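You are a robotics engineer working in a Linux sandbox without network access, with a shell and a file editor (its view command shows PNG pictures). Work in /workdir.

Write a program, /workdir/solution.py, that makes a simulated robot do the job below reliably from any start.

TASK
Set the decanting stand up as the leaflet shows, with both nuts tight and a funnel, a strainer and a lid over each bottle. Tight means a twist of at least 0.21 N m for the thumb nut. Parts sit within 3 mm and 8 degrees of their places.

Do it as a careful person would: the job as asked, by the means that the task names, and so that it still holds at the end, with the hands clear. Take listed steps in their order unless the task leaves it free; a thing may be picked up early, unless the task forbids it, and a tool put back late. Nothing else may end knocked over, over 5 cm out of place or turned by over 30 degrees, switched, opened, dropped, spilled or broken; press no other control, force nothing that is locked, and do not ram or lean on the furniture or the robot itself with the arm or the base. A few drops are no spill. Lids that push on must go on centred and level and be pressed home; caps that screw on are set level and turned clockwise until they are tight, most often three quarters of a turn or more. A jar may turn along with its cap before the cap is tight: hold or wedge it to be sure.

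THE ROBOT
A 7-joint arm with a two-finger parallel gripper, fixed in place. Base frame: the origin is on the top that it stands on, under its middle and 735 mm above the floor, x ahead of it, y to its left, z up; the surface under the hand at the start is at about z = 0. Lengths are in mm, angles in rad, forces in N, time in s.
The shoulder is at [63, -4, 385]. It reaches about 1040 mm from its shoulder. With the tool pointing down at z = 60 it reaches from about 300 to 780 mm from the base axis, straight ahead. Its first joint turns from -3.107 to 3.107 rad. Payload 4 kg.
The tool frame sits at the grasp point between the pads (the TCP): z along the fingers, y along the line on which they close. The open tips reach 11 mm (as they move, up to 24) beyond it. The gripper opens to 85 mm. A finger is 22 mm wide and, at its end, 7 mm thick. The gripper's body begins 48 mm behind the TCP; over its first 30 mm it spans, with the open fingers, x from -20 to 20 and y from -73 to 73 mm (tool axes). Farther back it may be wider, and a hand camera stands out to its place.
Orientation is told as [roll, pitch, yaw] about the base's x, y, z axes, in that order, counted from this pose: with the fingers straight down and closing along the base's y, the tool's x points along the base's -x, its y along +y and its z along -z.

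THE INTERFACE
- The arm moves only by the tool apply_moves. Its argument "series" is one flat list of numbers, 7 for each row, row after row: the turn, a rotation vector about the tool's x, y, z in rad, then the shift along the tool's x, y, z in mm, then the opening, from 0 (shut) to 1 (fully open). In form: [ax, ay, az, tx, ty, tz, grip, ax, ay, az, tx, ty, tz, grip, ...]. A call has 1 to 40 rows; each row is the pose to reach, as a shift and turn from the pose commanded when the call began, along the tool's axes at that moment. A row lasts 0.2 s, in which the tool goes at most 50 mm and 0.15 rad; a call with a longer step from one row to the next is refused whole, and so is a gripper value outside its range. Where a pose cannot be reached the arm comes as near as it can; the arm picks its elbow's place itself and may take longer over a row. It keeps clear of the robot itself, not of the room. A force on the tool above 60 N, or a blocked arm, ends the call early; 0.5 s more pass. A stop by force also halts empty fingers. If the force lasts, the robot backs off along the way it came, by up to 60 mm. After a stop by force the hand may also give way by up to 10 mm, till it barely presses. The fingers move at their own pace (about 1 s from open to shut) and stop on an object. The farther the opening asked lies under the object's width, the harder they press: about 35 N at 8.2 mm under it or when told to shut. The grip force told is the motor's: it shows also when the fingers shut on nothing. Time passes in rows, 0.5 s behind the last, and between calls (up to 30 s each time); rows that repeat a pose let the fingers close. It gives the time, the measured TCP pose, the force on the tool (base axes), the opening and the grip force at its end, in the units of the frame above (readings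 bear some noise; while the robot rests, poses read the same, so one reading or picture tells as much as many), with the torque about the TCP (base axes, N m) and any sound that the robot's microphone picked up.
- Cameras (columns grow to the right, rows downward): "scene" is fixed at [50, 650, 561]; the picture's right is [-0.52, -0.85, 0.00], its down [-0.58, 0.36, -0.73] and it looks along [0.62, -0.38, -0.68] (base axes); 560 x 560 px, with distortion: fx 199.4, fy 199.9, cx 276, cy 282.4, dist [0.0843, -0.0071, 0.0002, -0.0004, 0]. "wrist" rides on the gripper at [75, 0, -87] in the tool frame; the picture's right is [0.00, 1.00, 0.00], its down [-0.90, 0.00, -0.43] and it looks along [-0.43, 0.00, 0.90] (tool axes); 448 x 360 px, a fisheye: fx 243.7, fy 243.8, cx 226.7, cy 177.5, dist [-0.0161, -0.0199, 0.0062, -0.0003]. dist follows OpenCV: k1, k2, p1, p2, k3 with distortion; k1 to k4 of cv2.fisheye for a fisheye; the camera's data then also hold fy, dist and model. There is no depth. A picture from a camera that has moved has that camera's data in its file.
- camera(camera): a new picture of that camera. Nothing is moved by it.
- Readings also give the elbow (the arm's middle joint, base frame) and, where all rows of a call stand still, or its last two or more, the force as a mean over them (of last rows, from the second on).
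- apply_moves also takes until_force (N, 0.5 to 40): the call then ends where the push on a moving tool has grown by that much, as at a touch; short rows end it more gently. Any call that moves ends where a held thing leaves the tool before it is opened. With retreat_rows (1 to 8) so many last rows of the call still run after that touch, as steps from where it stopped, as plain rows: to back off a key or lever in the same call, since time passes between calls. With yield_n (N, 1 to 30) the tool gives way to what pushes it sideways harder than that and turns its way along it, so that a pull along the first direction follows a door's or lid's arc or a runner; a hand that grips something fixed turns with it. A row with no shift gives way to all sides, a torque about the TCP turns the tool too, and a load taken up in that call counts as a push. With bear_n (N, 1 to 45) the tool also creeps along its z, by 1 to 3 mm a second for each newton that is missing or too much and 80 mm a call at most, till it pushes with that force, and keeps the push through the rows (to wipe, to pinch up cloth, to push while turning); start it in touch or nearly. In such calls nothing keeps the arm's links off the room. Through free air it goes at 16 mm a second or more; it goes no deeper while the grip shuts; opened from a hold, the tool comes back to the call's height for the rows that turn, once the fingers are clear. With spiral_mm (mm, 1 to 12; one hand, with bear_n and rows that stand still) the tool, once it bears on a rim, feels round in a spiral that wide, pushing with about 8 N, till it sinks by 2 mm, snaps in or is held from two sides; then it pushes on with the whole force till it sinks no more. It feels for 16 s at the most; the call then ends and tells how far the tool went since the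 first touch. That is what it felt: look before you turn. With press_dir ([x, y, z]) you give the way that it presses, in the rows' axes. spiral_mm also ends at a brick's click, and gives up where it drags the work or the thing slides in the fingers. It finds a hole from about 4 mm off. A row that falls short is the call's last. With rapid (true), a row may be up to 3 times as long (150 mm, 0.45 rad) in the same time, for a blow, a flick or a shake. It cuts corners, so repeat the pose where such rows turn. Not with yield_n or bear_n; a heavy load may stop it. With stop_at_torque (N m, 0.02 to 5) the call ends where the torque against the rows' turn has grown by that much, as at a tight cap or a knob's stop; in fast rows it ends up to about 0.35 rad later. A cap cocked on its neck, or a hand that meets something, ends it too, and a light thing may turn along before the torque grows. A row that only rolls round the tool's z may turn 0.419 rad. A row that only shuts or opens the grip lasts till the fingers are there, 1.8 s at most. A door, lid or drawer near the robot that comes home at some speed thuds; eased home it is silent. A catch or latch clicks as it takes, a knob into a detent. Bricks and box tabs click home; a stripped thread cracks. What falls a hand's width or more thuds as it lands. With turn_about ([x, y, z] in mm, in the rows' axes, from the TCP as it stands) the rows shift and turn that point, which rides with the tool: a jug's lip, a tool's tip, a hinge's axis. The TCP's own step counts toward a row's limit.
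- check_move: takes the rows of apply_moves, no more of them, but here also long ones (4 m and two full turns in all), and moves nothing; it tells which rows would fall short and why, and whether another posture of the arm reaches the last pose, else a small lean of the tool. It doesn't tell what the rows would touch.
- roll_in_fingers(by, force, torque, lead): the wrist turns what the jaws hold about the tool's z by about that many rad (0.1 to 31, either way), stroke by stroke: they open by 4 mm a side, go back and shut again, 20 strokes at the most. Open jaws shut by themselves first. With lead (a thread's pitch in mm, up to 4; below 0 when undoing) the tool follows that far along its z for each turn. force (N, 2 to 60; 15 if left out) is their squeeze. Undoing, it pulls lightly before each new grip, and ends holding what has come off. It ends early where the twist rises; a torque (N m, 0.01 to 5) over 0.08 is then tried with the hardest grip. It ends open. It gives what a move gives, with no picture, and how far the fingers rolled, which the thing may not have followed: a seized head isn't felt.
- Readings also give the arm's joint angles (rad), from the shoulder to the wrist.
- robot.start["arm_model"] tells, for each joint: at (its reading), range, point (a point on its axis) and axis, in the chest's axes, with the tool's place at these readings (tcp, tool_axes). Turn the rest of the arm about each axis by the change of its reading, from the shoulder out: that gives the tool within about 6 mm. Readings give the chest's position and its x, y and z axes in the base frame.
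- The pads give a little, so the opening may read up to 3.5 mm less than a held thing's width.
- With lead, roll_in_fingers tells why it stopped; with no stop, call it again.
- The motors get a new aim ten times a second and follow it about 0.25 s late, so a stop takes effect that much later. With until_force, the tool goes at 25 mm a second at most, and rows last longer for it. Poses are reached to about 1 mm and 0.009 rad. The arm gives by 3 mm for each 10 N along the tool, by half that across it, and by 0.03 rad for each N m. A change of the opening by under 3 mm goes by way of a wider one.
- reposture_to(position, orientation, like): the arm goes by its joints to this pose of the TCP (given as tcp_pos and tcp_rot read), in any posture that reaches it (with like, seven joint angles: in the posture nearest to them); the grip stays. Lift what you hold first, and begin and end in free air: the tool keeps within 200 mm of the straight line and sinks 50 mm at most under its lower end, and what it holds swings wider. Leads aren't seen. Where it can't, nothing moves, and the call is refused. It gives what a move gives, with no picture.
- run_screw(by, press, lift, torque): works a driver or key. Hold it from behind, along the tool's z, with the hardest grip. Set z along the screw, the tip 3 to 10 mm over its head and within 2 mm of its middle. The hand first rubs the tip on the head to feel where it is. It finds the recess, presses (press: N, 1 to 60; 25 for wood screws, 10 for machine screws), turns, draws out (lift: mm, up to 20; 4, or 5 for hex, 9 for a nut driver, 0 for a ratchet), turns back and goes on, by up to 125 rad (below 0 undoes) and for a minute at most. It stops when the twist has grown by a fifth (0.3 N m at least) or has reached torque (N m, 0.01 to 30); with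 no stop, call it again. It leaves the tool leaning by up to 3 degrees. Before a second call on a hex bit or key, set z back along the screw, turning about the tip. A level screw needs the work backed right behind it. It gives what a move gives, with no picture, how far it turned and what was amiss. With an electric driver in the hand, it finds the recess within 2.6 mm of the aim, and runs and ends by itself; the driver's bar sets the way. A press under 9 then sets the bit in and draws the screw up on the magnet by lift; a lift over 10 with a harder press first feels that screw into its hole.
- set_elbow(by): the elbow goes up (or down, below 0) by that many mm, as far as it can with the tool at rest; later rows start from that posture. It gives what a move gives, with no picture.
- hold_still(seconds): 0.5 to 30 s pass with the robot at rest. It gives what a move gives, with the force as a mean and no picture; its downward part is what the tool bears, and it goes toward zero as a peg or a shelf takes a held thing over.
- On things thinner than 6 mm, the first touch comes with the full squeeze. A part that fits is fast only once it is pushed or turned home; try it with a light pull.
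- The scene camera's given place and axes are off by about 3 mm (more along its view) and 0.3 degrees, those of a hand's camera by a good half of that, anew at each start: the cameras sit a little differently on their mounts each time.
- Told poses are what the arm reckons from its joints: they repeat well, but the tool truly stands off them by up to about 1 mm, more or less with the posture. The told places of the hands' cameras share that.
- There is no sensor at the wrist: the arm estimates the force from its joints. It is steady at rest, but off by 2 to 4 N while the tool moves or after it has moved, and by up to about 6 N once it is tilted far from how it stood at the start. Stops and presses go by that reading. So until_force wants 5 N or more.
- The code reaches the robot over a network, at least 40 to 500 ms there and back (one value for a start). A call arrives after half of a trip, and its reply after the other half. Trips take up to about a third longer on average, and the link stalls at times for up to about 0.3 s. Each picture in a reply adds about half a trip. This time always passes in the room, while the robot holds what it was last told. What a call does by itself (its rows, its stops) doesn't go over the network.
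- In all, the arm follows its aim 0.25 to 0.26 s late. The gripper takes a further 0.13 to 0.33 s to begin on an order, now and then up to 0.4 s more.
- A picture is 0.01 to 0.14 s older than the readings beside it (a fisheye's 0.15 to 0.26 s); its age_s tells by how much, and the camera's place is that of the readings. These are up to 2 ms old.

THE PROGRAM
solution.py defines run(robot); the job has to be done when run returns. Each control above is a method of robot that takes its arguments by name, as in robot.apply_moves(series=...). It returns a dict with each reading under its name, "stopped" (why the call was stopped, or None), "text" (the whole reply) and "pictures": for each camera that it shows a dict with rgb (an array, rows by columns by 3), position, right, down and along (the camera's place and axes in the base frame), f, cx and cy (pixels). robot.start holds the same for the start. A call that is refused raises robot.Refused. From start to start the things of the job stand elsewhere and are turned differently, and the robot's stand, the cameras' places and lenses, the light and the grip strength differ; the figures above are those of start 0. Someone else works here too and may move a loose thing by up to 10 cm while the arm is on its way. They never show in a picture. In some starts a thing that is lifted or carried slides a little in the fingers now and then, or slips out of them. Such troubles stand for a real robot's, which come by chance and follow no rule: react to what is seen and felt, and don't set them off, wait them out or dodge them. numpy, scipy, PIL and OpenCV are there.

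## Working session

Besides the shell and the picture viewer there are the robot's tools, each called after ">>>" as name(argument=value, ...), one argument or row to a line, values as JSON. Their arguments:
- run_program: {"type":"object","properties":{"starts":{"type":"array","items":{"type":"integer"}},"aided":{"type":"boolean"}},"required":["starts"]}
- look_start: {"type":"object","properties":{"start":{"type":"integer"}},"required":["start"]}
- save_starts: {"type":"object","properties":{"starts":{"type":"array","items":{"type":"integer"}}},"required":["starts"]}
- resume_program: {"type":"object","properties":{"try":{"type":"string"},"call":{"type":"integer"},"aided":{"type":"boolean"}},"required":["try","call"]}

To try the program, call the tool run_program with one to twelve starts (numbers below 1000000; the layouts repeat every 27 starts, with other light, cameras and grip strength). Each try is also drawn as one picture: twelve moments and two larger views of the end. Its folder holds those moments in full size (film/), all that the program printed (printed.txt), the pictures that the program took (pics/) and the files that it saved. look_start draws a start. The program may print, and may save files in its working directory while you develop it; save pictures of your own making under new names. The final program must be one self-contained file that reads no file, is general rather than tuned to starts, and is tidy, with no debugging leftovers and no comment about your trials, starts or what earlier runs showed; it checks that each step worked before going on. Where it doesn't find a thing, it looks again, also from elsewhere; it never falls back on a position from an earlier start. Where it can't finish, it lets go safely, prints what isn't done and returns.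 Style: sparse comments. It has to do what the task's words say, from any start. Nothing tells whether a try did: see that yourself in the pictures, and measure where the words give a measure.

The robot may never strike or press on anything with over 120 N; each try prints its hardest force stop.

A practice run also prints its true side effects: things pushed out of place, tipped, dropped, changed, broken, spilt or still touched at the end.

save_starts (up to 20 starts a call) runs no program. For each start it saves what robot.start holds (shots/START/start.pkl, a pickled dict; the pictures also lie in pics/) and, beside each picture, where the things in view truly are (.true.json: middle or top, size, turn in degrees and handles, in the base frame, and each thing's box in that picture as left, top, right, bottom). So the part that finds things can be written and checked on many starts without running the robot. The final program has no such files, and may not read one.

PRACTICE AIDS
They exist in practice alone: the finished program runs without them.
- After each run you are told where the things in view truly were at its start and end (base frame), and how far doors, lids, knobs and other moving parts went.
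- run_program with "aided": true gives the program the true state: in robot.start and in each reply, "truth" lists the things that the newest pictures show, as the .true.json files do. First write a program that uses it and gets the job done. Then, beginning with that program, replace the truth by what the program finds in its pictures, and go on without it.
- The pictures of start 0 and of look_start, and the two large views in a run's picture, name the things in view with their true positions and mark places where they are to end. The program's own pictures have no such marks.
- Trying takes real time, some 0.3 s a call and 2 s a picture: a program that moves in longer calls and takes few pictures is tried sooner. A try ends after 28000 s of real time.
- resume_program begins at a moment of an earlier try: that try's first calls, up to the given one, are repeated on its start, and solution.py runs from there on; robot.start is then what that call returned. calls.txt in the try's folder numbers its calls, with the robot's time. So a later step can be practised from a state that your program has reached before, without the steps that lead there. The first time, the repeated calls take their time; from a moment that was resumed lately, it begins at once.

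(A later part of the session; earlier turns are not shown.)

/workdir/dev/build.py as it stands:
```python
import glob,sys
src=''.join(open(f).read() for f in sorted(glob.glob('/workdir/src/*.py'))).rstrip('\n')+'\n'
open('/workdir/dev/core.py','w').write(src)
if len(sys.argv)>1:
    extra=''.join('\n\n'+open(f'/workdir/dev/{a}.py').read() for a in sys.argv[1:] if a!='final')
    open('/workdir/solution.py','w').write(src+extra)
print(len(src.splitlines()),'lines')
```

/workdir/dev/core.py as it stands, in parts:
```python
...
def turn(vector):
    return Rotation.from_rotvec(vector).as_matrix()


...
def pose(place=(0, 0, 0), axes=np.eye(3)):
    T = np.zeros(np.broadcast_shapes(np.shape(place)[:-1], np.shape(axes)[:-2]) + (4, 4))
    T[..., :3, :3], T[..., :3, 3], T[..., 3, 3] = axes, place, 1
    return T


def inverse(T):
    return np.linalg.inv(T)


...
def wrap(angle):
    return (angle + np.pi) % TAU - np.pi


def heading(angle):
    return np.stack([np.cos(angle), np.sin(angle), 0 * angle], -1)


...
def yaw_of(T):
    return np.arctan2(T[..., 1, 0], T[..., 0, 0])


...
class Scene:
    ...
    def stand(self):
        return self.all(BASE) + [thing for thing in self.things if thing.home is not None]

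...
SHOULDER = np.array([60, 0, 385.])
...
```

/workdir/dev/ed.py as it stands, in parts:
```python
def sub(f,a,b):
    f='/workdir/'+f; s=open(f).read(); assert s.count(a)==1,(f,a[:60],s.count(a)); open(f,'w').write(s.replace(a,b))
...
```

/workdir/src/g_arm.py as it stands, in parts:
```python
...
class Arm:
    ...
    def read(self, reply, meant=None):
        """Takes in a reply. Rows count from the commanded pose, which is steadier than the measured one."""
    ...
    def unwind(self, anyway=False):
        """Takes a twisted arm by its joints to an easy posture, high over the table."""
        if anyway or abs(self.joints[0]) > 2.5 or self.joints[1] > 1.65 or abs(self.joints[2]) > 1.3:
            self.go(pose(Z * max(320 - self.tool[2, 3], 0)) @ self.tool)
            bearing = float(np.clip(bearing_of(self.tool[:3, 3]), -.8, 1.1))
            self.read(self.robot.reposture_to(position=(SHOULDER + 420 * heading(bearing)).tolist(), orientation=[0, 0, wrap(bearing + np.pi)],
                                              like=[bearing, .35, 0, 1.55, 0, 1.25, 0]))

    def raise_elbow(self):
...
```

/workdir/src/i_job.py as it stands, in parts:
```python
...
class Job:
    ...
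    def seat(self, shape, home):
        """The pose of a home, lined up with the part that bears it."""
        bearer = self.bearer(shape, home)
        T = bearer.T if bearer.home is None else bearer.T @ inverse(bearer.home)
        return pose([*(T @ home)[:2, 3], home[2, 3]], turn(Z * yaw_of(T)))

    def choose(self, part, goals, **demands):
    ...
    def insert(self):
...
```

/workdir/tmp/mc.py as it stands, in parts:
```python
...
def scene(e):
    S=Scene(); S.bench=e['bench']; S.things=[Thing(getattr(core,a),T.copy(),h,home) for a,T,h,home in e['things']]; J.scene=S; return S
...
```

```bash
cd /workdir && cat > tmp/e2.py <<'EOF'
import sys; sys.path.insert(0,'/workdir/dev')
from ed import *
sub('src/i_job.py','''        """The pose of a home, lined up with the part that bears it."""
        bearer = self.bearer(shape, home)
        T = bearer.T if bearer.home is None else bearer.T @ inverse(bearer.home)
        return pose([*(T @ home)[:2, 3], home[2, 3]], turn(Z * yaw_of(T)))
''','''        """The pose of a home, halfway between where the base and the part that bears it have it."""
        base, bearer = self.scene.stand()[0], self.bearer(shape, home)
        T = base.T if bearer is base else bearer.T @ inverse(bearer.home)
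        return pose([*((T + base.T) @ home)[:2, 3] / 2, home[2, 3]], turn(Z * yaw_of(base.T)))
''')
sub('src/g_arm.py','''            self.read(self.robot.reposture_to(position=(SHOULDER + 420 * heading(bearing)).tolist(), orientation=[0, 0, wrap(bearing + np.pi)],
                                              like=[bearing, .35, 0, 1.55, 0, 1.25, 0]))
''','''            place, joints = SHOULDER + 420 * heading(bearing), [bearing, .35, 0, 1.55, 0, 1.25, 0]
            self.read(self.robot.reposture_to(position=place.tolist(), orientation=[0, 0, wrap(bearing + np.pi)], like=joints))
''')
EOF
python3 tmp/e2.py; python3 dev/build.py; cat dev/stress.py; grep -n -B12 -A8 "cannot be set" runs/024_start93/log.txt | cut -c1-220 | head -50
```

```text
1774 lines

_rng = np.random.default_rng(int(_tm.time() * 1e6) % 2 ** 31)
_follow, _take, _carry = Arm.follow, Job.take, Job.carry
def _take2(s, part, views, plan):
    _take(s, part, views, plan)
    key = (len(s.remaining()),)
    _S['drop'] = key not in _S.setdefault('dropped', []) and _rng.random() < .55
    _S['dropped'].append(key); _S['w'] = plan.grip.width
def _follow2(s, poses, **k):
    if not (s.load and _S.get('drop') and len(poses) > 7 and not k): return _follow(s, poses, **k)
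    _S['drop'] = False; n = min(int(_rng.integers(1, len(poses))), 28)
    part = np.concatenate([s.line(poses[0], 45, .14), poses[1:n + 4]]); rows = np.reshape(s.rows(part), (-1, 7)); rows[-4:, 6] = (_S['w'] + 14) / 85
    log('DROP', s.load.shape.name, n, len(poses), part[-3][:3, 3])
    s.read(s.robot.apply_moves(series=rows.ravel().tolist())); s.open_to(0)
    raise Setback('slipped (forced)')
def _tighten2(s, nut): s.tight.append(nut)
Arm.follow, Job.take, Job.tighten = _follow2, _take2, _tighten2
25-[ 460 c112 t226] track_stand [v35 v36] -> 0.69 [374.6 301.3  -0.2] 0.4
26-[ 460 c112 t226] at_home bottle@[343.7 301.8  54. ] [v35 v36] -> True bottle@[344.3 302.   54. ] 0.61[0.6 0.2 0.2] 0.62[0.5 0.4 1.6]
27-[ 460 c112 t226] install bottle -> None 
28-[ 467 c116 t232] measure bottle@[796.  307.7  14.7]T89 [v37 v38] -> True bottle@[796.7 306.6  13.8]T90 0.59
29-[ 507 c124 t257] take bottle@[796.7 306.6  13.8]T90 [v37 v38] plan8.2 -> None tool [803.4 306.   52.4]t23 o27.5 lean112 q[0.572, 1.379, 0.389, 0.644, -0.201, 0.805, -0.522]
30-[ 509 c125 t257] weigh_up v40 -> None [-48.7  -0.3  -4.4]t68 0.56 [-0.1 -0.3  0. ]
31-[ 523 c129 t265] set_elbow None [599.6, -25.2, 57.3] F [-0.6, -1.0, 4.5]
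32-[ 525 c130 t268] weigh_up v41 -> None [-50.4   0.1  -4.7]t67 0.37 [-1.8  0.1 -0.2]
33-[ 535 c135 t278] set_aside  -> None 
34-[ 544 c139 t284] measure bottle@[600. -20.  14.]T90 [v42 v43] -> True bottle@[601.2 -16.8  13.9]T89 0.47
35-[ 557 c147 t300] take bottle@[601.2 -16.8  13.9]T89 [v42 v43] plan3.5 -> None tool [600.8 -26.6  50.7]t44 o27.3 lean45 q[-0.648, 1.304, -0.459, 1.232, -0.295, 1.011, -0.948]
36-[ 560 c148 t300] check_move would fall short: row 10, 11, 12, 13 (row 10: joint 7 at its end (1 is at the shoulder); short by 4.0 mm and 0.559 rad; another posture of the arm reaches the last pose)
37:[ 560 c148 t300] install bottle SETBACK the bottle cannot be set down as it is held
38:[ 560 c148 t300] PRINT Setback: the bottle cannot be set down as it is held
39-[ 561 c149 t300] weigh_up v45 -> None [-28.2  -0.   43.2]t46 0.44 [-1.3 -0.  -0.9]
40-[ 571 c152 t307] weigh_up v46 -> None [-28.    0.1  43.3]t46 0.48 [-1.1  0.1 -0.8]
41-[ 579 c157 t317] set_aside  -> None 
42-[ 581 c160 t321] recover  -> None 
43-[ 588 c164 t327] measure bottle@[600. -20.  40.] [v47 v48] -> True bottle@[600.3 -20.1  40.3] 0.64
44-[ 600 c172 t339] take bottle@[600.3 -20.1  40.3] [v47 v48] plan0.4 -> None tool [599.9 -20.2  84.8]t0 o27.3 lean0 q[-0.054, 0.935, -0.024, 1.508, 0.028, 0.7, -0.016]
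45-[ 608 c175 t344] weigh_up v50 -> None [-0.6 -0.1 59.4]t0 0.65 [-0.7 -0.1  0.1]
46-[ 608 c175 t344] track_stand [v50] -> 0.78 [374.4 301.8  -0.2] 0.4
```

```bash
cd /workdir && cp -r src tmp/src_025 && python3 dev/build.py hook stress && cat tmp/sum.sh
```

```text
1774 lines
for d in /workdir/runs/$1*; do echo "== $(basename $d) $(grep -c ' install .* -> ' $d/log.txt) installs"; grep -E "${2:-feel_in|SLID|PRINT|short|check_move|END|set_aside|Error|find_stand|lose}" $d/log.txt | grep -vE "feel_in.*True [a-z]+ -?[0-2]\.[0-9] err" | sed -E 's/^\[ *[0-9]+ (c[0-9]+) t[0-9]+\]/\1/; s/feel_in \[[^]]*\]/feel/; s/  +/ /g' | cut -c1-${3:-150}; done
```

>>> run_program(
  starts=[110,112,113,114,115,116,117,118,121,123,124],
  aided=true,
)

```text
start 110: the program ran to its end; ended at 1525 s after 755 calls; force stops 0; side effects: none; picture: runs/025_start110/film.png
truly, at the start (base frame, mm): steel stand base middle [340.0, 330.0, 70.0], turned 0.0 degrees; bottle nest middle [306.0, 131.0, 8.0], turned 35.0 degrees; funnel bar middle [60.0, 289.0, 21.0], turned -13.0 degrees; spacer sleeve middle [150.0, 346.0, 59.0], turned -13.0 degrees; open frosted bottle middle [417.0, 408.0, 40.0], turned -81.0 degrees; cup funnel middle [780.0, 326.0, 31.0], turned -114.0 degrees; strainer cup middle [605.0, 460.0, 19.0], turned -19.0 degrees; dust lid middle [667.0, 155.0, 11.0], turned 93.0 degrees; spacer sleeve middle [92.0, 360.0, 59.0], turned -13.0 degrees; open frosted bottle middle [320.0, 229.0, 40.0], turned -58.0 degrees; cup funnel middle [524.0, 144.0, 31.0], turned -6.0 degrees; strainer cup middle [702.0, 400.0, 23.0], turned -134.0 degrees; dust lid middle [469.0, 278.0, 17.0], turned -10.0 degrees; thumb nut middle [-60.0, 508.0, 7.0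], turned 24.0 degrees; thumb nut middle [91.0, 550.0, 7.0], turned -43.0 degrees; second decanting stand parts board middle [595.0, 330.0, 25.0], turned 0.0 degrees
truly, at the end (base frame, mm): steel stand base middle [340.0, 330.0, 70.0], turned 0.0 degrees; bottle nest middle [340.0, 330.0, 18.0], turned 180.0 degrees; funnel bar middle [60.0, 289.0, 21.0], turned -13.0 degrees; spacer sleeve middle [150.0, 346.0, 59.0], turned -13.0 degrees; open frosted bottle middle [374.0, 434.0, 14.0], turned -90.0 degrees; cup funnel middle [780.0, 326.0, 31.0], turned -114.0 degrees; strainer cup middle [605.0, 460.0, 19.0], turned -19.0 degrees; dust lid middle [667.0, 155.0, 11.0], turned 93.0 degrees; spacer sleeve middle [92.0, 360.0, 59.0], turned -13.0 degrees; open frosted bottle middle [310.0, 330.0, 54.0], turned -79.0 degrees; cup funnel middle [524.0, 144.0, 31.0], turned -6.0 degrees; strainer cup middle [702.0, 400.0, 23.0], turned -134.0 degrees; dust lid middle [469.0, 278.0, 17.0], turned -10.0 degrees; thumb nut middle [-60.0, 508.0, 7.0], turned 24.0 degrees; thumb nut middle [91.0, 550.0, 7.0], turned -43.0 degrees; first decanting stand parts board middle [59.0, 284.0, 12.0], turned -13.0 degrees
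Setback: slipped (forced)
Setback: no loose bottle was found
Setback: no loose bottle was found
Setback: no loose bottle was found
Setback: no loose bottle was found
Setback: no loose bottle was found
Setback: no loose bottle was found
Setback: no loose bottle was found
Stopped, as no loose bottle was found.
Not done: fit a bottle, fit a sleeve, fit a sleeve, fit a bar, fit a nut, fit a nut, fit a funnel, fit a funnel, fit a strainer, fit a strainer, fit a

start 112: the program ran to its end; ended at 934 s after 495 calls; force stops 0; side effects: none; picture: runs/025_start112/film.png
truly, at the start (base frame, mm): steel stand base middle [284.0, 297.0, 70.0], turned -3.0 degrees; bottle nest middle [80.0, 252.0, 16.0], turned 0.0 degrees; funnel bar middle [35.0, 335.0, 21.0], turned 0.0 degrees; spacer sleeve middle [110.0, 412.0, 59.0], turned 0.0 degrees; open frosted bottle middle [646.0, 231.0, 48.0], turned 48.0 degrees; cup funnel middle [551.0, 597.0, 31.0], turned 157.0 degrees; strainer cup middle [727.0, 215.0, 15.0], turned 86.0 degrees; dust lid middle [266.0, 407.0, 11.0], turned 106.0 degrees; spacer sleeve middle [50.0, 412.0, 59.0], turned 0.0 degrees; open frosted bottle middle [606.0, 376.0, 48.0], turned -71.0 degrees; cup funnel middle [542.0, 248.0, 39.0], turned 21.0 degrees; strainer cup middle [661.0, 138.0, 15.0], turned -2.0 degrees; dust lid middle [349.0, 175.0, 11.0], turned -85.0 degrees; thumb nut middle [254.0, 203.0, 7.0], turned -93.0 degrees; thumb nut middle [-59.0, 496.0, 7.0], turned 99.0 degrees; second decanting stand parts board middle [545.0, 330.0, 25.0], turned 0.0 degrees
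truly, at the end (base frame, mm): steel stand base middle [285.0, 297.0, 70.0], turned -3.0 degrees; bottle nest middle [285.0, 298.0, 18.0], turned -3.0 degrees; funnel bar middle [35.0, 335.0, 21.0], turned 0.0 degrees; spacer sleeve middle [110.0, 412.0, 59.0], turned 0.0 degrees; open frosted bottle middle [399.0, 257.0, 14.0], turned -179.0 degrees; cup funnel middle [551.0, 597.0, 31.0], turned 157.0 degrees; strainer cup middle [727.0, 215.0, 15.0], turned 86.0 degrees; dust lid middle [266.0, 407.0, 11.0], turned 106.0 degrees; spacer sleeve middle [50.0, 412.0, 59.0], turned 0.0 degrees; open frosted bottle middle [316.0, 296.0, 54.0], turned -64.0 degrees; cup funnel middle [542.0, 248.0, 39.0], turned 21.0 degrees; strainer cup middle [661.0, 138.0, 15.0], turned -2.0 degrees; dust lid middle [349.0, 175.0, 11.0], turned -85.0 degrees; thumb nut middle [254.0, 203.0, 7.0], turned -93.0 degrees; thumb nut middle [-59.0, 496.0, 7.0], turned 99.0 degrees; first decanting stand parts board middle [35.0, 330.0, 12.0], turned 0.0 degrees
Setback: slipped (forced)
Setback: slipped (forced)
Setback: there is no way to grip the bottle
Setback: there is no way to grip the bottle
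Setback: no loose bottle was found
Setback: there is no way to grip the bottle
Setback: no loose bottle was found
Setback: there is no way to grip the bottle
Setback: no loose bottle was found
Stopped, as no loose bottle was found.
Not done: fit a bottle, fit a sleeve, fit a sleeve, fit a bar, fit a nut, fit a nut, fit a funnel, fit a funnel, fit a strainer, fit a strainer, fit a

start 113: the program ran to its end; ended at 1443 s after 719 calls; force stops 2, the hardest at 60 N; side effects: none; picture: runs/025_start113/film.png
truly, at the start (base frame, mm): steel stand base middle [276.0, 315.0, 70.0], turned 5.0 degrees; bottle nest middle [222.0, 175.0, 8.0], turned -29.0 degrees; funnel bar middle [2.0, 268.0, 21.0], turned -11.0 degrees; spacer sleeve middle [91.0, 329.0, 59.0], turned -11.0 degrees; open frosted bottle middle [384.0, 338.0, 26.0], turned 103.0 degrees; cup funnel middle [347.0, 120.0, 31.0], turned -157.0 degrees; strainer cup middle [727.0, 193.0, 15.0], turned 96.0 degrees; dust lid middle [582.0, 227.0, 19.0], turned -102.0 degrees; spacer sleeve middle [32.0, 341.0, 59.0], turned -11.0 degrees; open frosted bottle middle [377.0, 443.0, 40.0], turned -78.0 degrees; cup funnel middle [698.0, 444.0, 31.0], turned 17.0 degrees; strainer cup middle [745.0, 273.0, 15.0], turned 108.0 degrees; dust lid middle [498.0, 166.0, 11.0], turned -59.0 degrees; thumb nut middle [17.0, 484.0, 7.0], turned 86.0 degrees; thumb nut middle [-80.0, 481.0, 7.0], turned -104.0 degrees; second decanting stand parts board middle [545.0, 330.0, 25.0], turned 0.0 degrees
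truly, at the end (base frame, mm): steel stand base middle [276.0, 315.0, 70.0], turned 5.0 degrees; bottle nest middle [276.0, 315.0, 18.0], turned 4.0 degrees; funnel bar middle [2.0, 268.0, 21.0], turned -11.0 degrees; spacer sleeve middle [91.0, 329.0, 59.0], turned -11.0 degrees; open frosted bottle middle [307.0, 317.0, 54.0], turned 19.0 degrees; cup funnel middle [347.0, 120.0, 31.0], turned -157.0 degrees; strainer cup middle [727.0, 193.0, 15.0], turned 96.0 degrees; dust lid middle [582.0, 227.0, 19.0], turned -102.0 degrees; spacer sleeve middle [32.0, 341.0, 59.0], turned -11.0 degrees; open frosted bottle middle [369.0, 478.0, 36.0], turned -63.0 degrees; cup funnel middle [698.0, 444.0, 31.0], turned 17.0 degrees; strainer cup middle [745.0, 273.0, 15.0], turned 108.0 degrees; dust lid middle [498.0, 166.0, 11.0], turned -59.0 degrees; thumb nut middle [17.0, 484.0, 7.0], turned 86.0 degrees; thumb nut middle [-80.0, 481.0, 7.0], turned -104.0 degrees; first decanting stand parts board middle [1.0, 263.0, 12.0], turned -11.0 degrees
Setback: slipped (forced)
Setback: the fingers did not get round the bottle
Setback: the fingers did not get round the bottle
Setback: the fingers did not get round the bottle
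Setback: slipped (forced)
Setback: no loose bottle was found
Setback: no loose bottle was found
Setback: no loose bottle was found
Setback: no loose bottle was found
Setback: no loose bottle was found
Setback: no loose bottle was found
Setback: no loose bottle was found
Stopped, as no loose bottle was found.
Not done: fit a bottle, fit a sleeve, fit a sleeve, fit a bar, fit a nut, fit a nut, fit a funnel, fit a funnel, fit a strainer, fit a strainer, fit a

start 114: the program ran to its end; ended at 781 s after 470 calls; force stops 0; side effects: none; picture: runs/025_start114/film.png
truly, at the start (base frame, mm): steel stand base middle [263.0, 297.0, 70.0], turned 113.0 degrees; bottle nest middle [-92.0, 383.0, 16.0], turned 101.0 degrees; funnel bar middle [-15.0, 285.0, 21.0], turned 0.0 degrees; spacer sleeve middle [60.0, 362.0, 59.0], turned 0.0 degrees; open frosted bottle middle [586.0, 436.0, 14.0], turned -172.0 degrees; cup funnel middle [570.0, 106.0, 31.0], turned 62.0 degrees; strainer cup middle [355.0, 67.0, 15.0], turned 17.0 degrees; dust lid middle [185.0, 124.0, 11.0], turned -57.0 degrees; spacer sleeve middle [0.0, 362.0, 59.0], turned 0.0 degrees; open frosted bottle middle [666.0, 209.0, 40.0], turned 146.0 degrees; cup funnel middle [520.0, 236.0, 39.0], turned -107.0 degrees; strainer cup middle [399.0, 377.0, 23.0], turned -119.0 degrees; dust lid middle [675.0, 334.0, 11.0], turned 3.0 degrees; thumb nut middle [146.0, 265.0, 7.0], turned -59.0 degrees; decanting stand leaflet middle [224.0, 520.0, 133.0], turned 0.0 degrees; first decanting stand parts board middle [-15.0, 280.0, 12.0], turned 0.0 degrees
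truly, at the end (base frame, mm): steel stand base middle [263.0, 297.0, 70.0], turned 113.0 degrees; bottle nest middle [150.0, 326.0, 15.0], turned 123.0 degrees; funnel bar middle [-15.0, 285.0, 21.0], turned 0.0 degrees; spacer sleeve middle [60.0, 362.0, 59.0], turned 0.0 degrees; open frosted bottle middle [586.0, 436.0, 14.0], turned -172.0 degrees; cup funnel middle [570.0, 106.0, 31.0], turned 62.0 degrees; strainer cup middle [355.0, 67.0, 15.0], turned 17.0 degrees; dust lid middle [185.0, 124.0, 11.0], turned -57.0 degrees; spacer sleeve middle [0.0, 362.0, 59.0], turned 0.0 degrees; open frosted bottle middle [666.0, 209.0, 40.0], turned 146.0 degrees; cup funnel middle [520.0, 236.0, 39.0], turned -107.0 degrees; strainer cup middle [399.0, 377.0, 23.0], turned -119.0 degrees; dust lid middle [675.0, 334.0, 11.0], turned 3.0 degrees; thumb nut middle [-204.0, 323.0, 7.0], turned -144.0 degrees; thumb nut middle [146.0, 265.0, 7.0], turned -59.0 degrees; first decanting stand parts board middle [-15.0, 280.0, 12.0], turned 0.0 degrees
Setback: slipped (forced)
Setback: no loose nest was found
Setback: no loose nest was found
Setback: no loose nest was found
Setback: no loose nest was found
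Setback: no loose nest was found
Setback: no loose nest was found
Setback: no loose nest was found
Stopped, as no loose nest was found.
Not done: fit a nest, fit a bottle, fit a bottle, fit a sleeve, fit a sleeve, fit a bar, fit a nut, fit a nut, fit a funnel, fit a funnel, fit a strai

start 115: the program ran to its end; ended at 882 s after 452 calls; force stops 0; side effects: none; picture: runs/025_start115/film.png
truly, at the start (base frame, mm): steel stand base middle [340.0, 313.0, 70.0], turned 0.0 degrees; bottle nest middle [141.0, 260.0, 16.0], turned 1.0 degrees; funnel bar middle [95.0, 343.0, 21.0], turned 1.0 degrees; spacer sleeve middle [168.0, 421.0, 59.0], turned 1.0 degrees; open frosted bottle middle [612.0, 382.0, 48.0], turned 95.0 degrees; cup funnel middle [306.0, 414.0, 31.0], turned 170.0 degrees; strainer cup middle [542.0, 290.0, 23.0], turned 165.0 degrees; dust lid middle [718.0, 451.0, 18.0], turned 95.0 degrees; spacer sleeve middle [108.0, 420.0, 59.0], turned 1.0 degrees; open frosted bottle middle [370.0, 232.0, 40.0], turned 71.0 degrees; cup funnel middle [461.0, 148.0, 31.0], turned -76.0 degrees; strainer cup middle [439.0, 216.0, 15.0], turned -99.0 degrees; dust lid middle [536.0, 103.0, 11.0], turned 156.0 degrees; thumb nut middle [60.0, 564.0, 7.0], turned 60.0 degrees; thumb nut middle [-4.0, 401.0, 15.0], turned -56.0 degrees; decanting stand leaflet middle [324.0, 581.0, 133.0], turned 1.0 degrees
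truly, at the end (base frame, mm): steel stand base middle [340.0, 313.0, 70.0], turned 0.0 degrees; bottle nest middle [311.0, 358.0, 22.0], turned -93.0 degrees; funnel bar middle [95.0, 343.0, 21.0], turned 1.0 degrees; spacer sleeve middle [168.0, 421.0, 59.0], turned 1.0 degrees; open frosted bottle middle [612.0, 382.0, 48.0], turned 95.0 degrees; cup funnel middle [306.0, 439.0, 15.0], turned 68.0 degrees; strainer cup middle [542.0, 290.0, 23.0], turned 165.0 degrees; dust lid middle [718.0, 451.0, 18.0], turned 95.0 degrees; spacer sleeve middle [108.0, 420.0, 59.0], turned 1.0 degrees; open frosted bottle middle [370.0, 232.0, 40.0], turned 71.0 degrees; cup funnel middle [461.0, 148.0, 31.0], turned -76.0 degrees; strainer cup middle [439.0, 216.0, 15.0], turned -99.0 degrees; dust lid middle [536.0, 103.0, 11.0], turned 156.0 degrees; thumb nut middle [60.0, 564.0, 7.0], turned 60.0 degrees; thumb nut middle [-4.0, 401.0, 15.0], turned -56.0 degrees; first decanting stand parts board middle [95.0, 338.0, 12.0], turned 1.0 degrees
Setback: slipped (forced)
Setback: the fingers did not get round the nest
Setback: the fingers did not get round the nest
Setback: the fingers did not get round the nest
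Setback: no loose nest was found
Setback: no loose nest was found
Setback: the fingers did not get round the nest
Setback: no loose nest was found
Stopped, as no loose nest was found.
Not done: fit a nest, fit a bottle, fit a bottle, fit a sleeve, fit a sleeve, fit a bar, fit a nut, fit a nut, fit a funnel, fit a funnel, fit a strai

start 116: the program ran to its end; ended at 1541 s after 805 calls; force stops 0; side effects: ds bottle on the floor; picture: runs/025_start116/film.png
truly, at the start (base frame, mm): steel stand base middle [337.0, 275.0, 70.0], turned 3.0 degrees; bottle nest middle [350.0, 146.0, 8.0], turned 4.0 degrees; funnel bar middle [82.0, 257.0, 21.0], turned -9.0 degrees; spacer sleeve middle [168.0, 322.0, 59.0], turned -9.0 degrees; open frosted bottle middle [450.0, 186.0, 40.0], turned -26.0 degrees; cup funnel middle [602.0, 369.0, 26.0], turned 63.0 degrees; strainer cup middle [782.0, 208.0, 15.0], turned 139.0 degrees; dust lid middle [423.0, 370.0, 11.0], turned 163.0 degrees; spacer sleeve middle [108.0, 331.0, 59.0], turned -9.0 degrees; open frosted bottle middle [610.0, 201.0, 48.0], turned -116.0 degrees; cup funnel middle [651.0, 65.0, 31.0], turned -28.0 degrees; strainer cup middle [622.0, 498.0, 15.0], turned 12.0 degrees; dust lid middle [677.0, 282.0, 19.0], turned 140.0 degrees; thumb nut middle [38.0, 428.0, 7.0], turned 19.0 degrees; thumb nut middle [-41.0, 404.0, 7.0], turned -169.0 degrees; second decanting stand parts board middle [595.0, 280.0, 25.0], turned 0.0 degrees
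truly, at the end (base frame, mm): steel stand base middle [337.0, 275.0, 70.0], turned 3.0 degrees; bottle nest middle [338.0, 275.0, 18.0], turned -177.0 degrees; funnel bar middle [82.0, 257.0, 21.0], turned -9.0 degrees; spacer sleeve middle [168.0, 322.0, 59.0], turned -9.0 degrees; open frosted bottle middle [307.0, 273.0, 54.0], turned -32.0 degrees; cup funnel middle [602.0, 369.0, 26.0], turned 63.0 degrees; strainer cup middle [782.0, 208.0, 15.0], turned 139.0 degrees; dust lid middle [423.0, 370.0, 11.0], turned 163.0 degrees; spacer sleeve middle [108.0, 331.0, 59.0], turned -9.0 degrees; cup funnel middle [651.0, 65.0, 31.0], turned -28.0 degrees; strainer cup middle [622.0, 498.0, 15.0], turned 12.0 degrees; dust lid middle [677.0, 282.0, 19.0], turned 140.0 degrees; thumb nut middle [38.0, 428.0, 7.0], turned 19.0 degrees; thumb nut middle [-41.0, 404.0, 7.0], turned -169.0 degrees; first decanting stand parts board middle [81.0, 252.0, 12.0], turned -9.0 degrees
Setback: slipped (forced)
Setback: the nest does not go in
Setback: slipped (forced)
Setback: no loose bottle was found
Setback: there is no way to grip the bottle
Setback: there is no way to grip the bottle
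Setback: the bottle is not where it was
Setback: the bottle is not where it was
Setback: no loose bottle was found
Setback: there is no way to grip the bottle
Stopped, as there is no way to grip the bottle.
Not done: fit a bottle, fit a sleeve, fit a sleeve, fit a bar, fit a nut, fit a nut, fit a funnel, fit a funnel, fit a strainer, fit a strainer, fit a

start 117: the program ran to its end; ended at 1375 s after 705 calls; force stops 0; side effects: ds bar was dropped, not set down; ds tray was dropped, not set down; ds nut was dropped, not set down; picture: runs/025_start117/film.png
truly, at the start (base frame, mm): steel stand base middle [275.0, 287.0, 70.0], turned -2.0 degrees; bottle nest middle [-115.0, 512.0, 8.0], turned 82.0 degrees; funnel bar middle [35.0, 285.0, 21.0], turned 0.0 degrees; spacer sleeve middle [110.0, 362.0, 59.0], turned 0.0 degrees; open frosted bottle middle [385.0, 359.0, 14.0], turned 90.0 degrees; cup funnel middle [273.0, 167.0, 31.0], turned -139.0 degrees; strainer cup middle [639.0, 395.0, 19.0], turned -159.0 degrees; dust lid middle [607.0, 273.0, 19.0], turned -82.0 degrees; spacer sleeve middle [50.0, 362.0, 59.0], turned 0.0 degrees; open frosted bottle middle [554.0, 486.0, 40.0], turned -155.0 degrees; cup funnel middle [714.0, 273.0, 31.0], turned 78.0 degrees; strainer cup middle [725.0, 185.0, 15.0], turned -157.0 degrees; dust lid middle [523.0, 166.0, 19.0], turned 166.0 degrees; thumb nut middle [83.0, 232.0, 15.0], turned -111.0 degrees; thumb nut middle [-133.0, 339.0, 7.0], turned 78.0 degrees; decanting stand leaflet middle [268.0, 512.0, 133.0], turned -1.0 degrees
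truly, at the end (base frame, mm): steel stand base middle [275.0, 287.0, 70.0], turned -2.0 degrees; bottle nest middle [274.0, 287.0, 18.0], turned 179.0 degrees; funnel bar middle [275.0, 287.0, 120.0], turned -1.0 degrees; spacer sleeve middle [193.0, 289.0, 65.0], turned -61.0 degrees; open frosted bottle middle [244.0, 287.0, 54.0], turned 143.0 degrees; cup funnel middle [273.0, 167.0, 31.0], turned -139.0 degrees; strainer cup middle [639.0, 395.0, 19.0], turned -159.0 degrees; dust lid middle [607.0, 273.0, 19.0], turned -82.0 degrees; spacer sleeve middle [357.0, 284.0, 65.0], turned 9.0 degrees; open frosted bottle middle [306.0, 286.0, 54.0], turned -66.0 degrees; cup funnel middle [714.0, 273.0, 31.0], turned 78.0 degrees; strainer cup middle [725.0, 185.0, 15.0], turned -157.0 degrees; dust lid middle [523.0, 166.0, 19.0], turned 166.0 degrees; thumb nut middle [160.0, 276.0, 13.0], turned 129.0 degrees; thumb nut middle [-133.0, 339.0, 7.0], turned 78.0 degrees; first decanting stand parts board middle [35.0, 280.0, 12.0], turned 0.0 degrees
Setback: the nest slipped out of the fingers
Setback: the nest slipped out of the fingers
Setback: the nest is not where it was
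Setback: slipped (forced)
Setback: slipped (forced)
Setback: the bottle does not go in
Setback: slipped (forced)
Setback: slipped (forced)
Setback: slipped (forced)
Setback: there is no way to grip the nut
Setback: there is no way to grip the nut
Setback: there is no way to grip the nut
Setback: there is no way to grip the nut
Setback: there is no way to grip the nut
Setback: there is no way to grip the nut
Setback: there is no way to grip the nut
Stopped, as there is no way to grip the nut.
Not done: fit a nut, fit a nut, fit a funnel, fit a funnel, fit a strainer, fit a strainer, fit a lid, fit a lid, tighten a nut, tighten a nut.

start 118: the program ran to its end; ended at 1154 s after 599 calls; force stops 0; side effects: none; picture: runs/025_start118/film.png
truly, at the start (base frame, mm): steel stand base middle [356.0, -24.0, 70.0], turned 47.0 degrees; bottle nest middle [199.0, 86.0, 16.0], turned -45.0 degrees; funnel bar middle [226.0, 177.0, 21.0], turned -45.0 degrees; spacer sleeve middle [334.0, 178.0, 59.0], turned -45.0 degrees; open frosted bottle middle [411.0, -108.0, 40.0], turned 43.0 degrees; cup funnel middle [406.0, -207.0, 17.0], turned 80.0 degrees; strainer cup middle [376.0, -342.0, 15.0], turned -153.0 degrees; dust lid middle [458.0, -380.0, 11.0], turned -151.0 degrees; spacer sleeve middle [291.0, 221.0, 59.0], turned -45.0 degrees; open frosted bottle middle [706.0, -335.0, 40.0], turned 175.0 degrees; cup funnel middle [711.0, -185.0, 39.0], turned 175.0 degrees; strainer cup middle [751.0, -18.0, 15.0], turned 122.0 degrees; dust lid middle [625.0, -226.0, 19.0], turned 28.0 degrees; thumb nut middle [437.0, 90.0, 7.0], turned -152.0 degrees; thumb nut middle [296.0, 347.0, 7.0], turned 45.0 degrees; decanting stand leaflet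 middle [566.0, 175.0, 133.0], turned -43.0 degrees
truly, at the end (base frame, mm): steel stand base middle [356.0, -24.0, 70.0], turned 47.0 degrees; bottle nest middle [356.0, -25.0, 18.0], turned -133.0 degrees; funnel bar middle [356.0, -24.0, 120.0], turned -133.0 degrees; spacer sleeve middle [300.0, -84.0, 65.0], turned -37.0 degrees; open frosted bottle middle [334.0, -47.0, 54.0], turned 51.0 degrees; cup funnel middle [406.0, -207.0, 17.0], turned 80.0 degrees; strainer cup middle [376.0, -342.0, 15.0], turned -153.0 degrees; dust lid middle [458.0, -380.0, 11.0], turned -151.0 degrees; spacer sleeve middle [411.0, 36.0, 65.0], turned -155.0 degrees; open frosted bottle middle [377.0, -2.0, 54.0], turned 10.0 degrees; cup funnel middle [711.0, -185.0, 39.0], turned 175.0 degrees; strainer cup middle [751.0, -18.0, 15.0], turned 122.0 degrees; dust lid middle [625.0, -226.0, 19.0], turned 28.0 degrees; thumb nut middle [300.0, -84.0, 138.0], turned 146.0 degrees; thumb nut middle [450.0, 370.0, 7.0], turned 101.0 degrees; first decanting stand parts board middle [223.0, 173.0, 12.0], turned -45.0 degrees
Setback: slipped (forced)
Setback: slipped (forced)
Setback: slipped (forced)
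Setback: slipped (forced)
Setback: there is no way to grip the nut
Setback: there is no way to grip the nut
Setback: there is no way to grip the nut
Setback: there is no way to grip the nut
Setback: there is no way to grip the nut
Setback: there is no way to grip the nut
Setback: there is no way to grip the nut
Stopped, as there is no way to grip the nut.
Not done: fit a nut, fit a funnel, fit a funnel, fit a strainer, fit a strainer, fit a lid, fit a lid, tighten a nut.

start 121: the program ran to its end; ended at 1018 s after 509 calls; force stops 0; side effects: ds tray was dropped, not set down; ds bar was dropped, not set down; picture: runs/025_start121/film.png
truly, at the start (base frame, mm): steel stand base middle [347.0, 144.0, 70.0], turned -162.0 degrees; bottle nest middle [141.0, 232.0, 16.0], turned -44.0 degrees; funnel bar middle [165.0, 323.0, 21.0], turned -44.0 degrees; spacer sleeve middle [273.0, 327.0, 59.0], turned -44.0 degrees; open frosted bottle middle [661.0, 33.0, 40.0], turned 11.0 degrees; cup funnel middle [546.0, 4.0, 23.0], turned -34.0 degrees; strainer cup middle [371.0, -165.0, 15.0], turned -93.0 degrees; dust lid middle [454.0, 82.0, 15.0], turned 32.0 degrees; spacer sleeve middle [229.0, 369.0, 59.0], turned -44.0 degrees; open frosted bottle middle [691.0, -125.0, 40.0], turned 149.0 degrees; cup funnel middle [238.0, -35.0, 31.0], turned 174.0 degrees; strainer cup middle [604.0, -107.0, 23.0], turned 133.0 degrees; dust lid middle [416.0, -52.0, 19.0], turned 35.0 degrees; thumb nut middle [14.0, 401.0, 7.0], turned 125.0 degrees; thumb nut middle [109.0, 525.0, 7.0], turned -26.0 degrees; decanting stand leaflet middle [537.0, 288.0, 133.0], turned -44.0 degrees
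truly, at the end (base frame, mm): steel stand base middle [347.0, 144.0, 70.0], turned -162.0 degrees; bottle nest middle [297.0, 189.0, 18.0], turned -151.0 degrees; funnel bar middle [420.0, -301.0, 4.0], turned -130.0 degrees; spacer sleeve middle [341.0, 98.0, 22.0], turned -146.0 degrees; open frosted bottle middle [401.0, 249.0, 19.0], turned 60.0 degrees; cup funnel middle [550.0, -1.0, 24.0], turned -29.0 degrees; strainer cup middle [371.0, -165.0, 15.0], turned -93.0 degrees; dust lid middle [454.0, 82.0, 15.0], turned 32.0 degrees; spacer sleeve middle [270.0, 118.0, 65.0], turned 149.0 degrees; open frosted bottle middle [636.0, 52.0, 14.0], turned -60.0 degrees; cup funnel middle [238.0, -35.0, 31.0], turned 174.0 degrees; strainer cup middle [604.0, -107.0, 23.0], turned 133.0 degrees; dust lid middle [397.0, -67.0, 20.0], turned -98.0 degrees; thumb nut middle [14.0, 401.0, 7.0], turned 125.0 degrees; thumb nut middle [109.0, 525.0, 7.0], turned -26.0 degrees; second decanting stand parts board middle [513.0, -46.0, 25.0], turned -45.0 degrees
Setback: slipped (forced)
Setback: the stand was not found
Setback: slipped (forced)
Setback: the stand was not found
Setback: slipped (forced)
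Setback: slipped (forced)
Setback: the stand was not found
Setback: slipped (forced)
Setback: 407.9834653422721 is not a number from -400 to 400
Setback: 408.9120540473145 is not a number from -400 to 400
Setback: slipped (forced)
Setback: the stand was not found
Setback: the bar slipped out of the fingers
Setback: the stand was not found
Setback: the stand was not found
Setback: the stand was not found
Setback: the stand was not found
Setback: the stand was not found
Stopped, as the stand was not found.
Not done: fit a bar, fit a nut, fit a nut, fit a funnel, fit a funnel, fit a strainer, fit a strainer, fit a lid, fit a lid, tighten a nut, tighten a

start 123: the program ran to its end; ended at 1040 s after 644 calls; force stops 0; side effects: none; picture: runs/025_start123/film.png
truly, at the start (base frame, mm): steel stand base middle [400.0, 154.0, 70.0], turned -87.0 degrees; bottle nest middle [290.0, 160.0, 8.0], turned 114.0 degrees; funnel bar middle [135.0, 335.0, 21.0], turned 0.0 degrees; spacer sleeve middle [210.0, 412.0, 59.0], turned 0.0 degrees; open frosted bottle middle [811.0, 410.0, 14.0], turned -92.0 degrees; cup funnel middle [575.0, 110.0, 31.0], turned -13.0 degrees; strainer cup middle [497.0, 122.0, 15.0], turned 141.0 degrees; dust lid middle [312.0, 297.0, 11.0], turned -74.0 degrees; spacer sleeve middle [150.0, 412.0, 59.0], turned 0.0 degrees; open frosted bottle middle [538.0, 382.0, 48.0], turned -130.0 degrees; cup funnel middle [743.0, 172.0, 31.0], turned 32.0 degrees; strainer cup middle [764.0, 307.0, 23.0], turned 25.0 degrees; dust lid middle [440.0, 300.0, 11.0], turned -59.0 degrees; thumb nut middle [123.0, 529.0, 7.0], turned -74.0 degrees; thumb nut middle [-30.0, 337.0, 7.0], turned 108.0 degrees; first decanting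 stand parts board middle [135.0, 330.0, 12.0], turned 0.0 degrees
truly, at the end (base frame, mm): steel stand base middle [400.0, 154.0, 70.0], turned -87.0 degrees; bottle nest middle [401.0, 154.0, 18.0], turned 93.0 degrees; funnel bar middle [400.0, 154.0, 120.0], turned -87.0 degrees; spacer sleeve middle [404.0, 72.0, 65.0], turned -6.0 degrees; cup funnel middle [401.0, 123.0, 115.0], turned 37.0 degrees; strainer cup middle [401.0, 123.0, 141.0], turned -136.0 degrees; dust lid middle [398.0, 185.0, 160.0], turned -85.0 degrees; cup funnel middle [398.0, 185.0, 115.0], turned 76.0 degrees; dust lid middle [402.0, 123.0, 160.0], turned 74.0 degrees; thumb nut middle [396.0, 236.0, 138.0], turned 121.0 degrees; thumb nut middle [404.0, 72.0, 138.0], turned 150.0 degrees; first decanting stand parts board middle [135.0, 329.0, 12.0], turned 0.0 degrees; decanting stand leaflet middle [398.0, 581.0, 133.0], turned 1.0 degrees
Setback: slipped (forced)
Setback: slipped (forced)
Setback: slipped (forced)
Setback: slipped (forced)
Setback: the funnel is not where it was
Setback: slipped (forced)
Setback: slipped (forced)
Setback: slipped (forced)
The stand is set up.

start 124: the program ran to its end; ended at 1008 s after 509 calls; force stops 0; side effects: none; picture: runs/025_start124/film.png
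truly, at the start (base frame, mm): steel stand base middle [452.0, 247.0, 70.0], turned -77.0 degrees; bottle nest middle [220.0, 252.0, 16.0], turned 5.0 degrees; funnel bar middle [168.0, 331.0, 21.0], turned 5.0 degrees; spacer sleeve middle [235.0, 414.0, 59.0], turned 5.0 degrees; open frosted bottle middle [633.0, 359.0, 48.0], turned -131.0 degrees; cup funnel middle [788.0, 82.0, 31.0], turned -75.0 degrees; strainer cup middle [735.0, 240.0, 23.0], turned 36.0 degrees; dust lid middle [825.0, 422.0, 16.0], turned 27.0 degrees; spacer sleeve middle [175.0, 409.0, 59.0], turned 5.0 degrees; open frosted bottle middle [835.0, 298.0, 40.0], turned 83.0 degrees; cup funnel middle [739.0, 513.0, 31.0], turned -144.0 degrees; strainer cup middle [660.0, 220.0, 23.0], turned 80.0 degrees; dust lid middle [603.0, 138.0, 11.0], turned -143.0 degrees; thumb nut middle [151.0, 543.0, 7.0], turned 49.0 degrees; thumb nut middle [362.0, 396.0, 7.0], turned 66.0 degrees
truly, at the end (base frame, mm): steel stand base middle [452.0, 247.0, 70.0], turned -77.0 degrees; bottle nest middle [453.0, 247.0, 18.0], turned -77.0 degrees; funnel bar middle [168.0, 331.0, 21.0], turned 5.0 degrees; spacer sleeve middle [235.0, 414.0, 59.0], turned 5.0 degrees; open frosted bottle middle [460.0, 218.0, 54.0], turned -97.0 degrees; cup funnel middle [788.0, 82.0, 31.0], turned -75.0 degrees; strainer cup middle [735.0, 240.0, 23.0], turned 36.0 degrees; dust lid middle [825.0, 422.0, 16.0], turned 27.0 degrees; spacer sleeve middle [175.0, 409.0, 59.0], turned 5.0 degrees; open frosted bottle middle [525.0, 236.0, 14.0], turned -161.0 degrees; cup funnel middle [739.0, 513.0, 31.0], turned -144.0 degrees; strainer cup middle [660.0, 220.0, 23.0], turned 80.0 degrees; dust lid middle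 [603.0, 138.0, 11.0], turned -143.0 degrees; thumb nut middle [151.0, 543.0, 7.0], turned 49.0 degrees; thumb nut middle [362.0, 396.0, 7.0], turned 66.0 degrees; second decanting stand parts board middle [695.0, 330.0, 25.0], turned 0.0 degrees
Setback: slipped (forced)
Setback: there is no way to grip the bottle
Setback: no loose bottle was found
Setback: there is no way to grip the bottle
Setback: no loose bottle was found
Setback: there is no way to grip the bottle
Setback: no loose bottle was found
Setback: there is no way to grip the bottle
Stopped, as there is no way to grip the bottle.
Not done: fit a bottle, fit a sleeve, fit a sleeve, fit a bar, fit a nut, fit a nut, fit a funnel, fit a funnel, fit a strainer, fit a strainer, fit a
```

```bash
cd /workdir && for s in 110 112 113 114 115; do echo "== $s"; awk '/DROP/{c++} c>=1' runs/025_start$s/log.txt | grep -vE "weigh_up|track_stand|recover|PRINT|set_elbow" | sed -E 's/^\[ *[0-9]+ (c[0-9]+) t[0-9]+\]/\1/; s/ q\[.*//; s/  +/ /g' | awk '/DROP/{n=0} {n++} n<=13' | tail -15 | cut -c1-140; done
```

```text
== 110
c138 DROP bottle 2 12 [451.9 434.8 135.9]
c140 travel short [372.5 330.8 226.1]t0 [447.8 424.2 161.6]t0 137 [0.735, 0.878, -0.182, 1.335, 0.176, 0.941, -0.178]
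c140 install bottle SETBACK slipped (forced)
c140 lose bottle@[-0.3 0. 19.1] [447.8 424.2 161.6] -> None 
c150 lose bottle@[375.2 436.8 13.8]T90 -> None 
c150 measure bottle@[375.2 436.8 13.8]T90 [v54 v55] -> False bottle@[375.2 436.8 13.8]T90 0.37
c154 at_home bottle@[372.2 330.9 54. ] [v56 v57] -> False bottle@[372.4 330.6 54. ] 0.10[ 0.1 -0.2 0.1] 0.09[0.8 2.2 3.2]
c158 at_home bottle@[372.3 331. 54. ] [v58 v59] -> False bottle@[372.2 331.4 54.1] 0.19[-0.1 0.4 0.1] 0.22[-0.3 -1.9 1. ]
c162 at_home bottle@[310.5 331. 54. ] [v60 v61] -> True bottle@[310.9 331.2 54. ] 0.61[0.4 0.2 0.2] 0.62[0.4 0.3 1.3]
c189 reposture_to None [250.3, 374.2, 384.6] F [0.5, -0.3, 1.6]
c193 lose bottle@[800.1 658.4 26.3]T70 -> None 
c193 measure bottle@[800.1 658.4 26.3]T70 [v74 v75] -> False bottle@[800.1 658.4 26.3]T70 0.25
c197 lose bottle@[712. 660.2 23.1]T77 -> None 
== 112
c104 at_home nest@[285. 297.5 18. ] [v37 v38] -> True nest@[285.4 297.7 18. ] 0.82[ 0.3 0.2 -0.3] 0.85[ 0.4 0.3 -0.5]
c104 install nest -> None 
c144 DROP bottle 9 17 [409. 316.4 212.5]
c146 travel short [254.4 299.6 226.7]t0 [343.7 315.3 218. ]t0 91 [0.991, 0.51, 0.22, 1.868, -0.152, 0.78, -0.248]
c146 install bottle SETBACK slipped (forced)
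c146 lose bottle@[-0.7 0. 19.7] [343.7 315.3 218. ] -> None 
c156 at_home bottle@[315.7 296.1 54. ] [v51 v52] -> True bottle@[316.1 295.9 54. ] 0.67[ 0.3 -0.2 0.2] 0.69[ 0.4 -0.1 1.1]
c160 measure bottle@[399.3 256.9 14.2]T91 [v53 v54] -> True bottle@[399.3 256.9 14.6]T93 0.57
c160 lose bottle@[399.3 256.9 14.6]T93 -> None 
c160 make_room bottle@[399.3 256.9 14.6]T93 SETBACK there is no way to grip the bottle
c160 install bottle SETBACK there is no way to grip the bottle
c195 measure bottle@[396.5 256.1 13.7]T89 [v69 v70] -> True bottle@[399.1 256.6 14.4]T91 0.56
c195 lose bottle@[399.1 256.6 14.4]T91 -> None 
c195 make_room bottle@[399.1 256.6 14.4]T91 SETBACK there is no way to grip the bottle
c195 install bottle SETBACK there is no way to grip the bottle
== 113
c146 measure bottle@[383.9 338. 25.5]T71 [v52 v53] -> True bottle@[382.9 338.3 25.1]T73 0.61
c154 take bottle@[382.9 338.3 25.1]T73 [v52 v53] plan7.5 SETBACK the fingers did not get round the bottle
c235 DROP bottle 2 10 [376.8 442.7 184.5]
c237 travel short [245.7 313.3 226.4]t0 [321.7 393.4 201.3]t0 113 [1.227, 0.635, 0.375, 1.721, -0.295, 0.84, -0.166]
c237 install bottle SETBACK slipped (forced)
c237 lose bottle@[-0.5 0. 19.4] [321.7 393.4 201.3] -> None 
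c247 at_home bottle@[307. 317.8 54. ] [v75 v76] -> True bottle@[307.2 317.5 54. ] 0.67[ 0.1 -0.4 0.3] 0.68[ 0.3 -0.4 1.3]
c251 lose bottle@[ 48. 529. 25.4]T72 -> None 
c251 measure bottle@[ 48. 529. 25.4]T72 [v77 v78] -> False bottle@[ 48. 529. 25.4]T72 0.09
c259 lose bottle@[229.1 351.2 40. ] -> None 
c259 measure bottle@[229.1 351.2 40. ] [v81 v82] -> False bottle@[229.1 351.2 40. ] 0.24
c288 lose bottle@[769. 656.3 27.9]T68 -> None 
c288 measure bottle@[769. 656.3 27.9]T68 [v95 v96] -> False bottle@[769. 656.3 27.9]T68 0.12
c292 lose bottle@[908.6 -29.6 24.6]T74 -> None 
c292 measure bottle@[908.6 -29.6 24.6]T74 [v97 v98] -> False bottle@[908.6 -29.6 24.6]T74 0.06
== 114
c54 DROP nest 10 15 [208.7 342.1 190.9]
c56 install nest SETBACK slipped (forced)
c56 lose nest@[ 3.6 0. 23.3] [268.9 299.3 197.1] -> None 
c66 at_home nest@[262.8 297. 18. ] [v25 v26] -> False nest@[262.6 297.7 17.8] 0.00[-0.1 0.7 -0.1] 0.00[ 0.8 0. -9.1]
c70 at_home nest@[262.8 296.6 18. ] [v27 v28] -> False nest@[260.2 297.9 17.8] 0.00[-2.5 1.2 -0.2] 0.00[ 0.2 0.1 -9.3]
c124 install nest SETBACK no loose nest was found
c181 install nest SETBACK no loose nest was found
c238 install nest SETBACK no loose nest was found
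c295 install nest SETBACK no loose nest was found
c352 install nest SETBACK no loose nest was found
c409 install nest SETBACK no loose nest was found
c466 install nest SETBACK no loose nest was found
c470 END cpu 198 MB 343
== 115
c63 DROP nest 9 11 [301.9 312.5 195.6]
c65 install nest SETBACK slipped (forced)
c65 lose nest@[-0.1 0. 23. ] [340.2 312.7 197.2] -> None 
c71 lose funnel@[306.6 414.1 31. ] -> None 
c75 lose nest@[311.2 357.7 21.7] -> None 
c75 measure nest@[311.2 357.7 21.7] [v24 v25] -> False nest@[311.2 357.7 21.7] 0.46
c107 measure nest@[311.4 357.2 21.2] [v40 v41] -> True nest@[310.7 357.3 21.1] 0.57
c115 take nest@[310.7 357.3 21.1] [v40 v41] plan3.1 SETBACK the fingers did not get round the nest
c115 install nest SETBACK the fingers did not get round the nest
c122 measure nest@[310.8 357.3 21.2] [v43 v44] -> True nest@[310.7 357.3 21.3] 0.58
c131 take nest@[310.7 357.3 21.3] [v43 v44] plan4.9 SETBACK the fingers did not get round the nest
c131 install nest SETBACK the fingers did not get round the nest
c138 measure nest@[311.1 357. 21.4] [v46 v47] -> True nest@[311.1 357.4 21.5] 0.58
```

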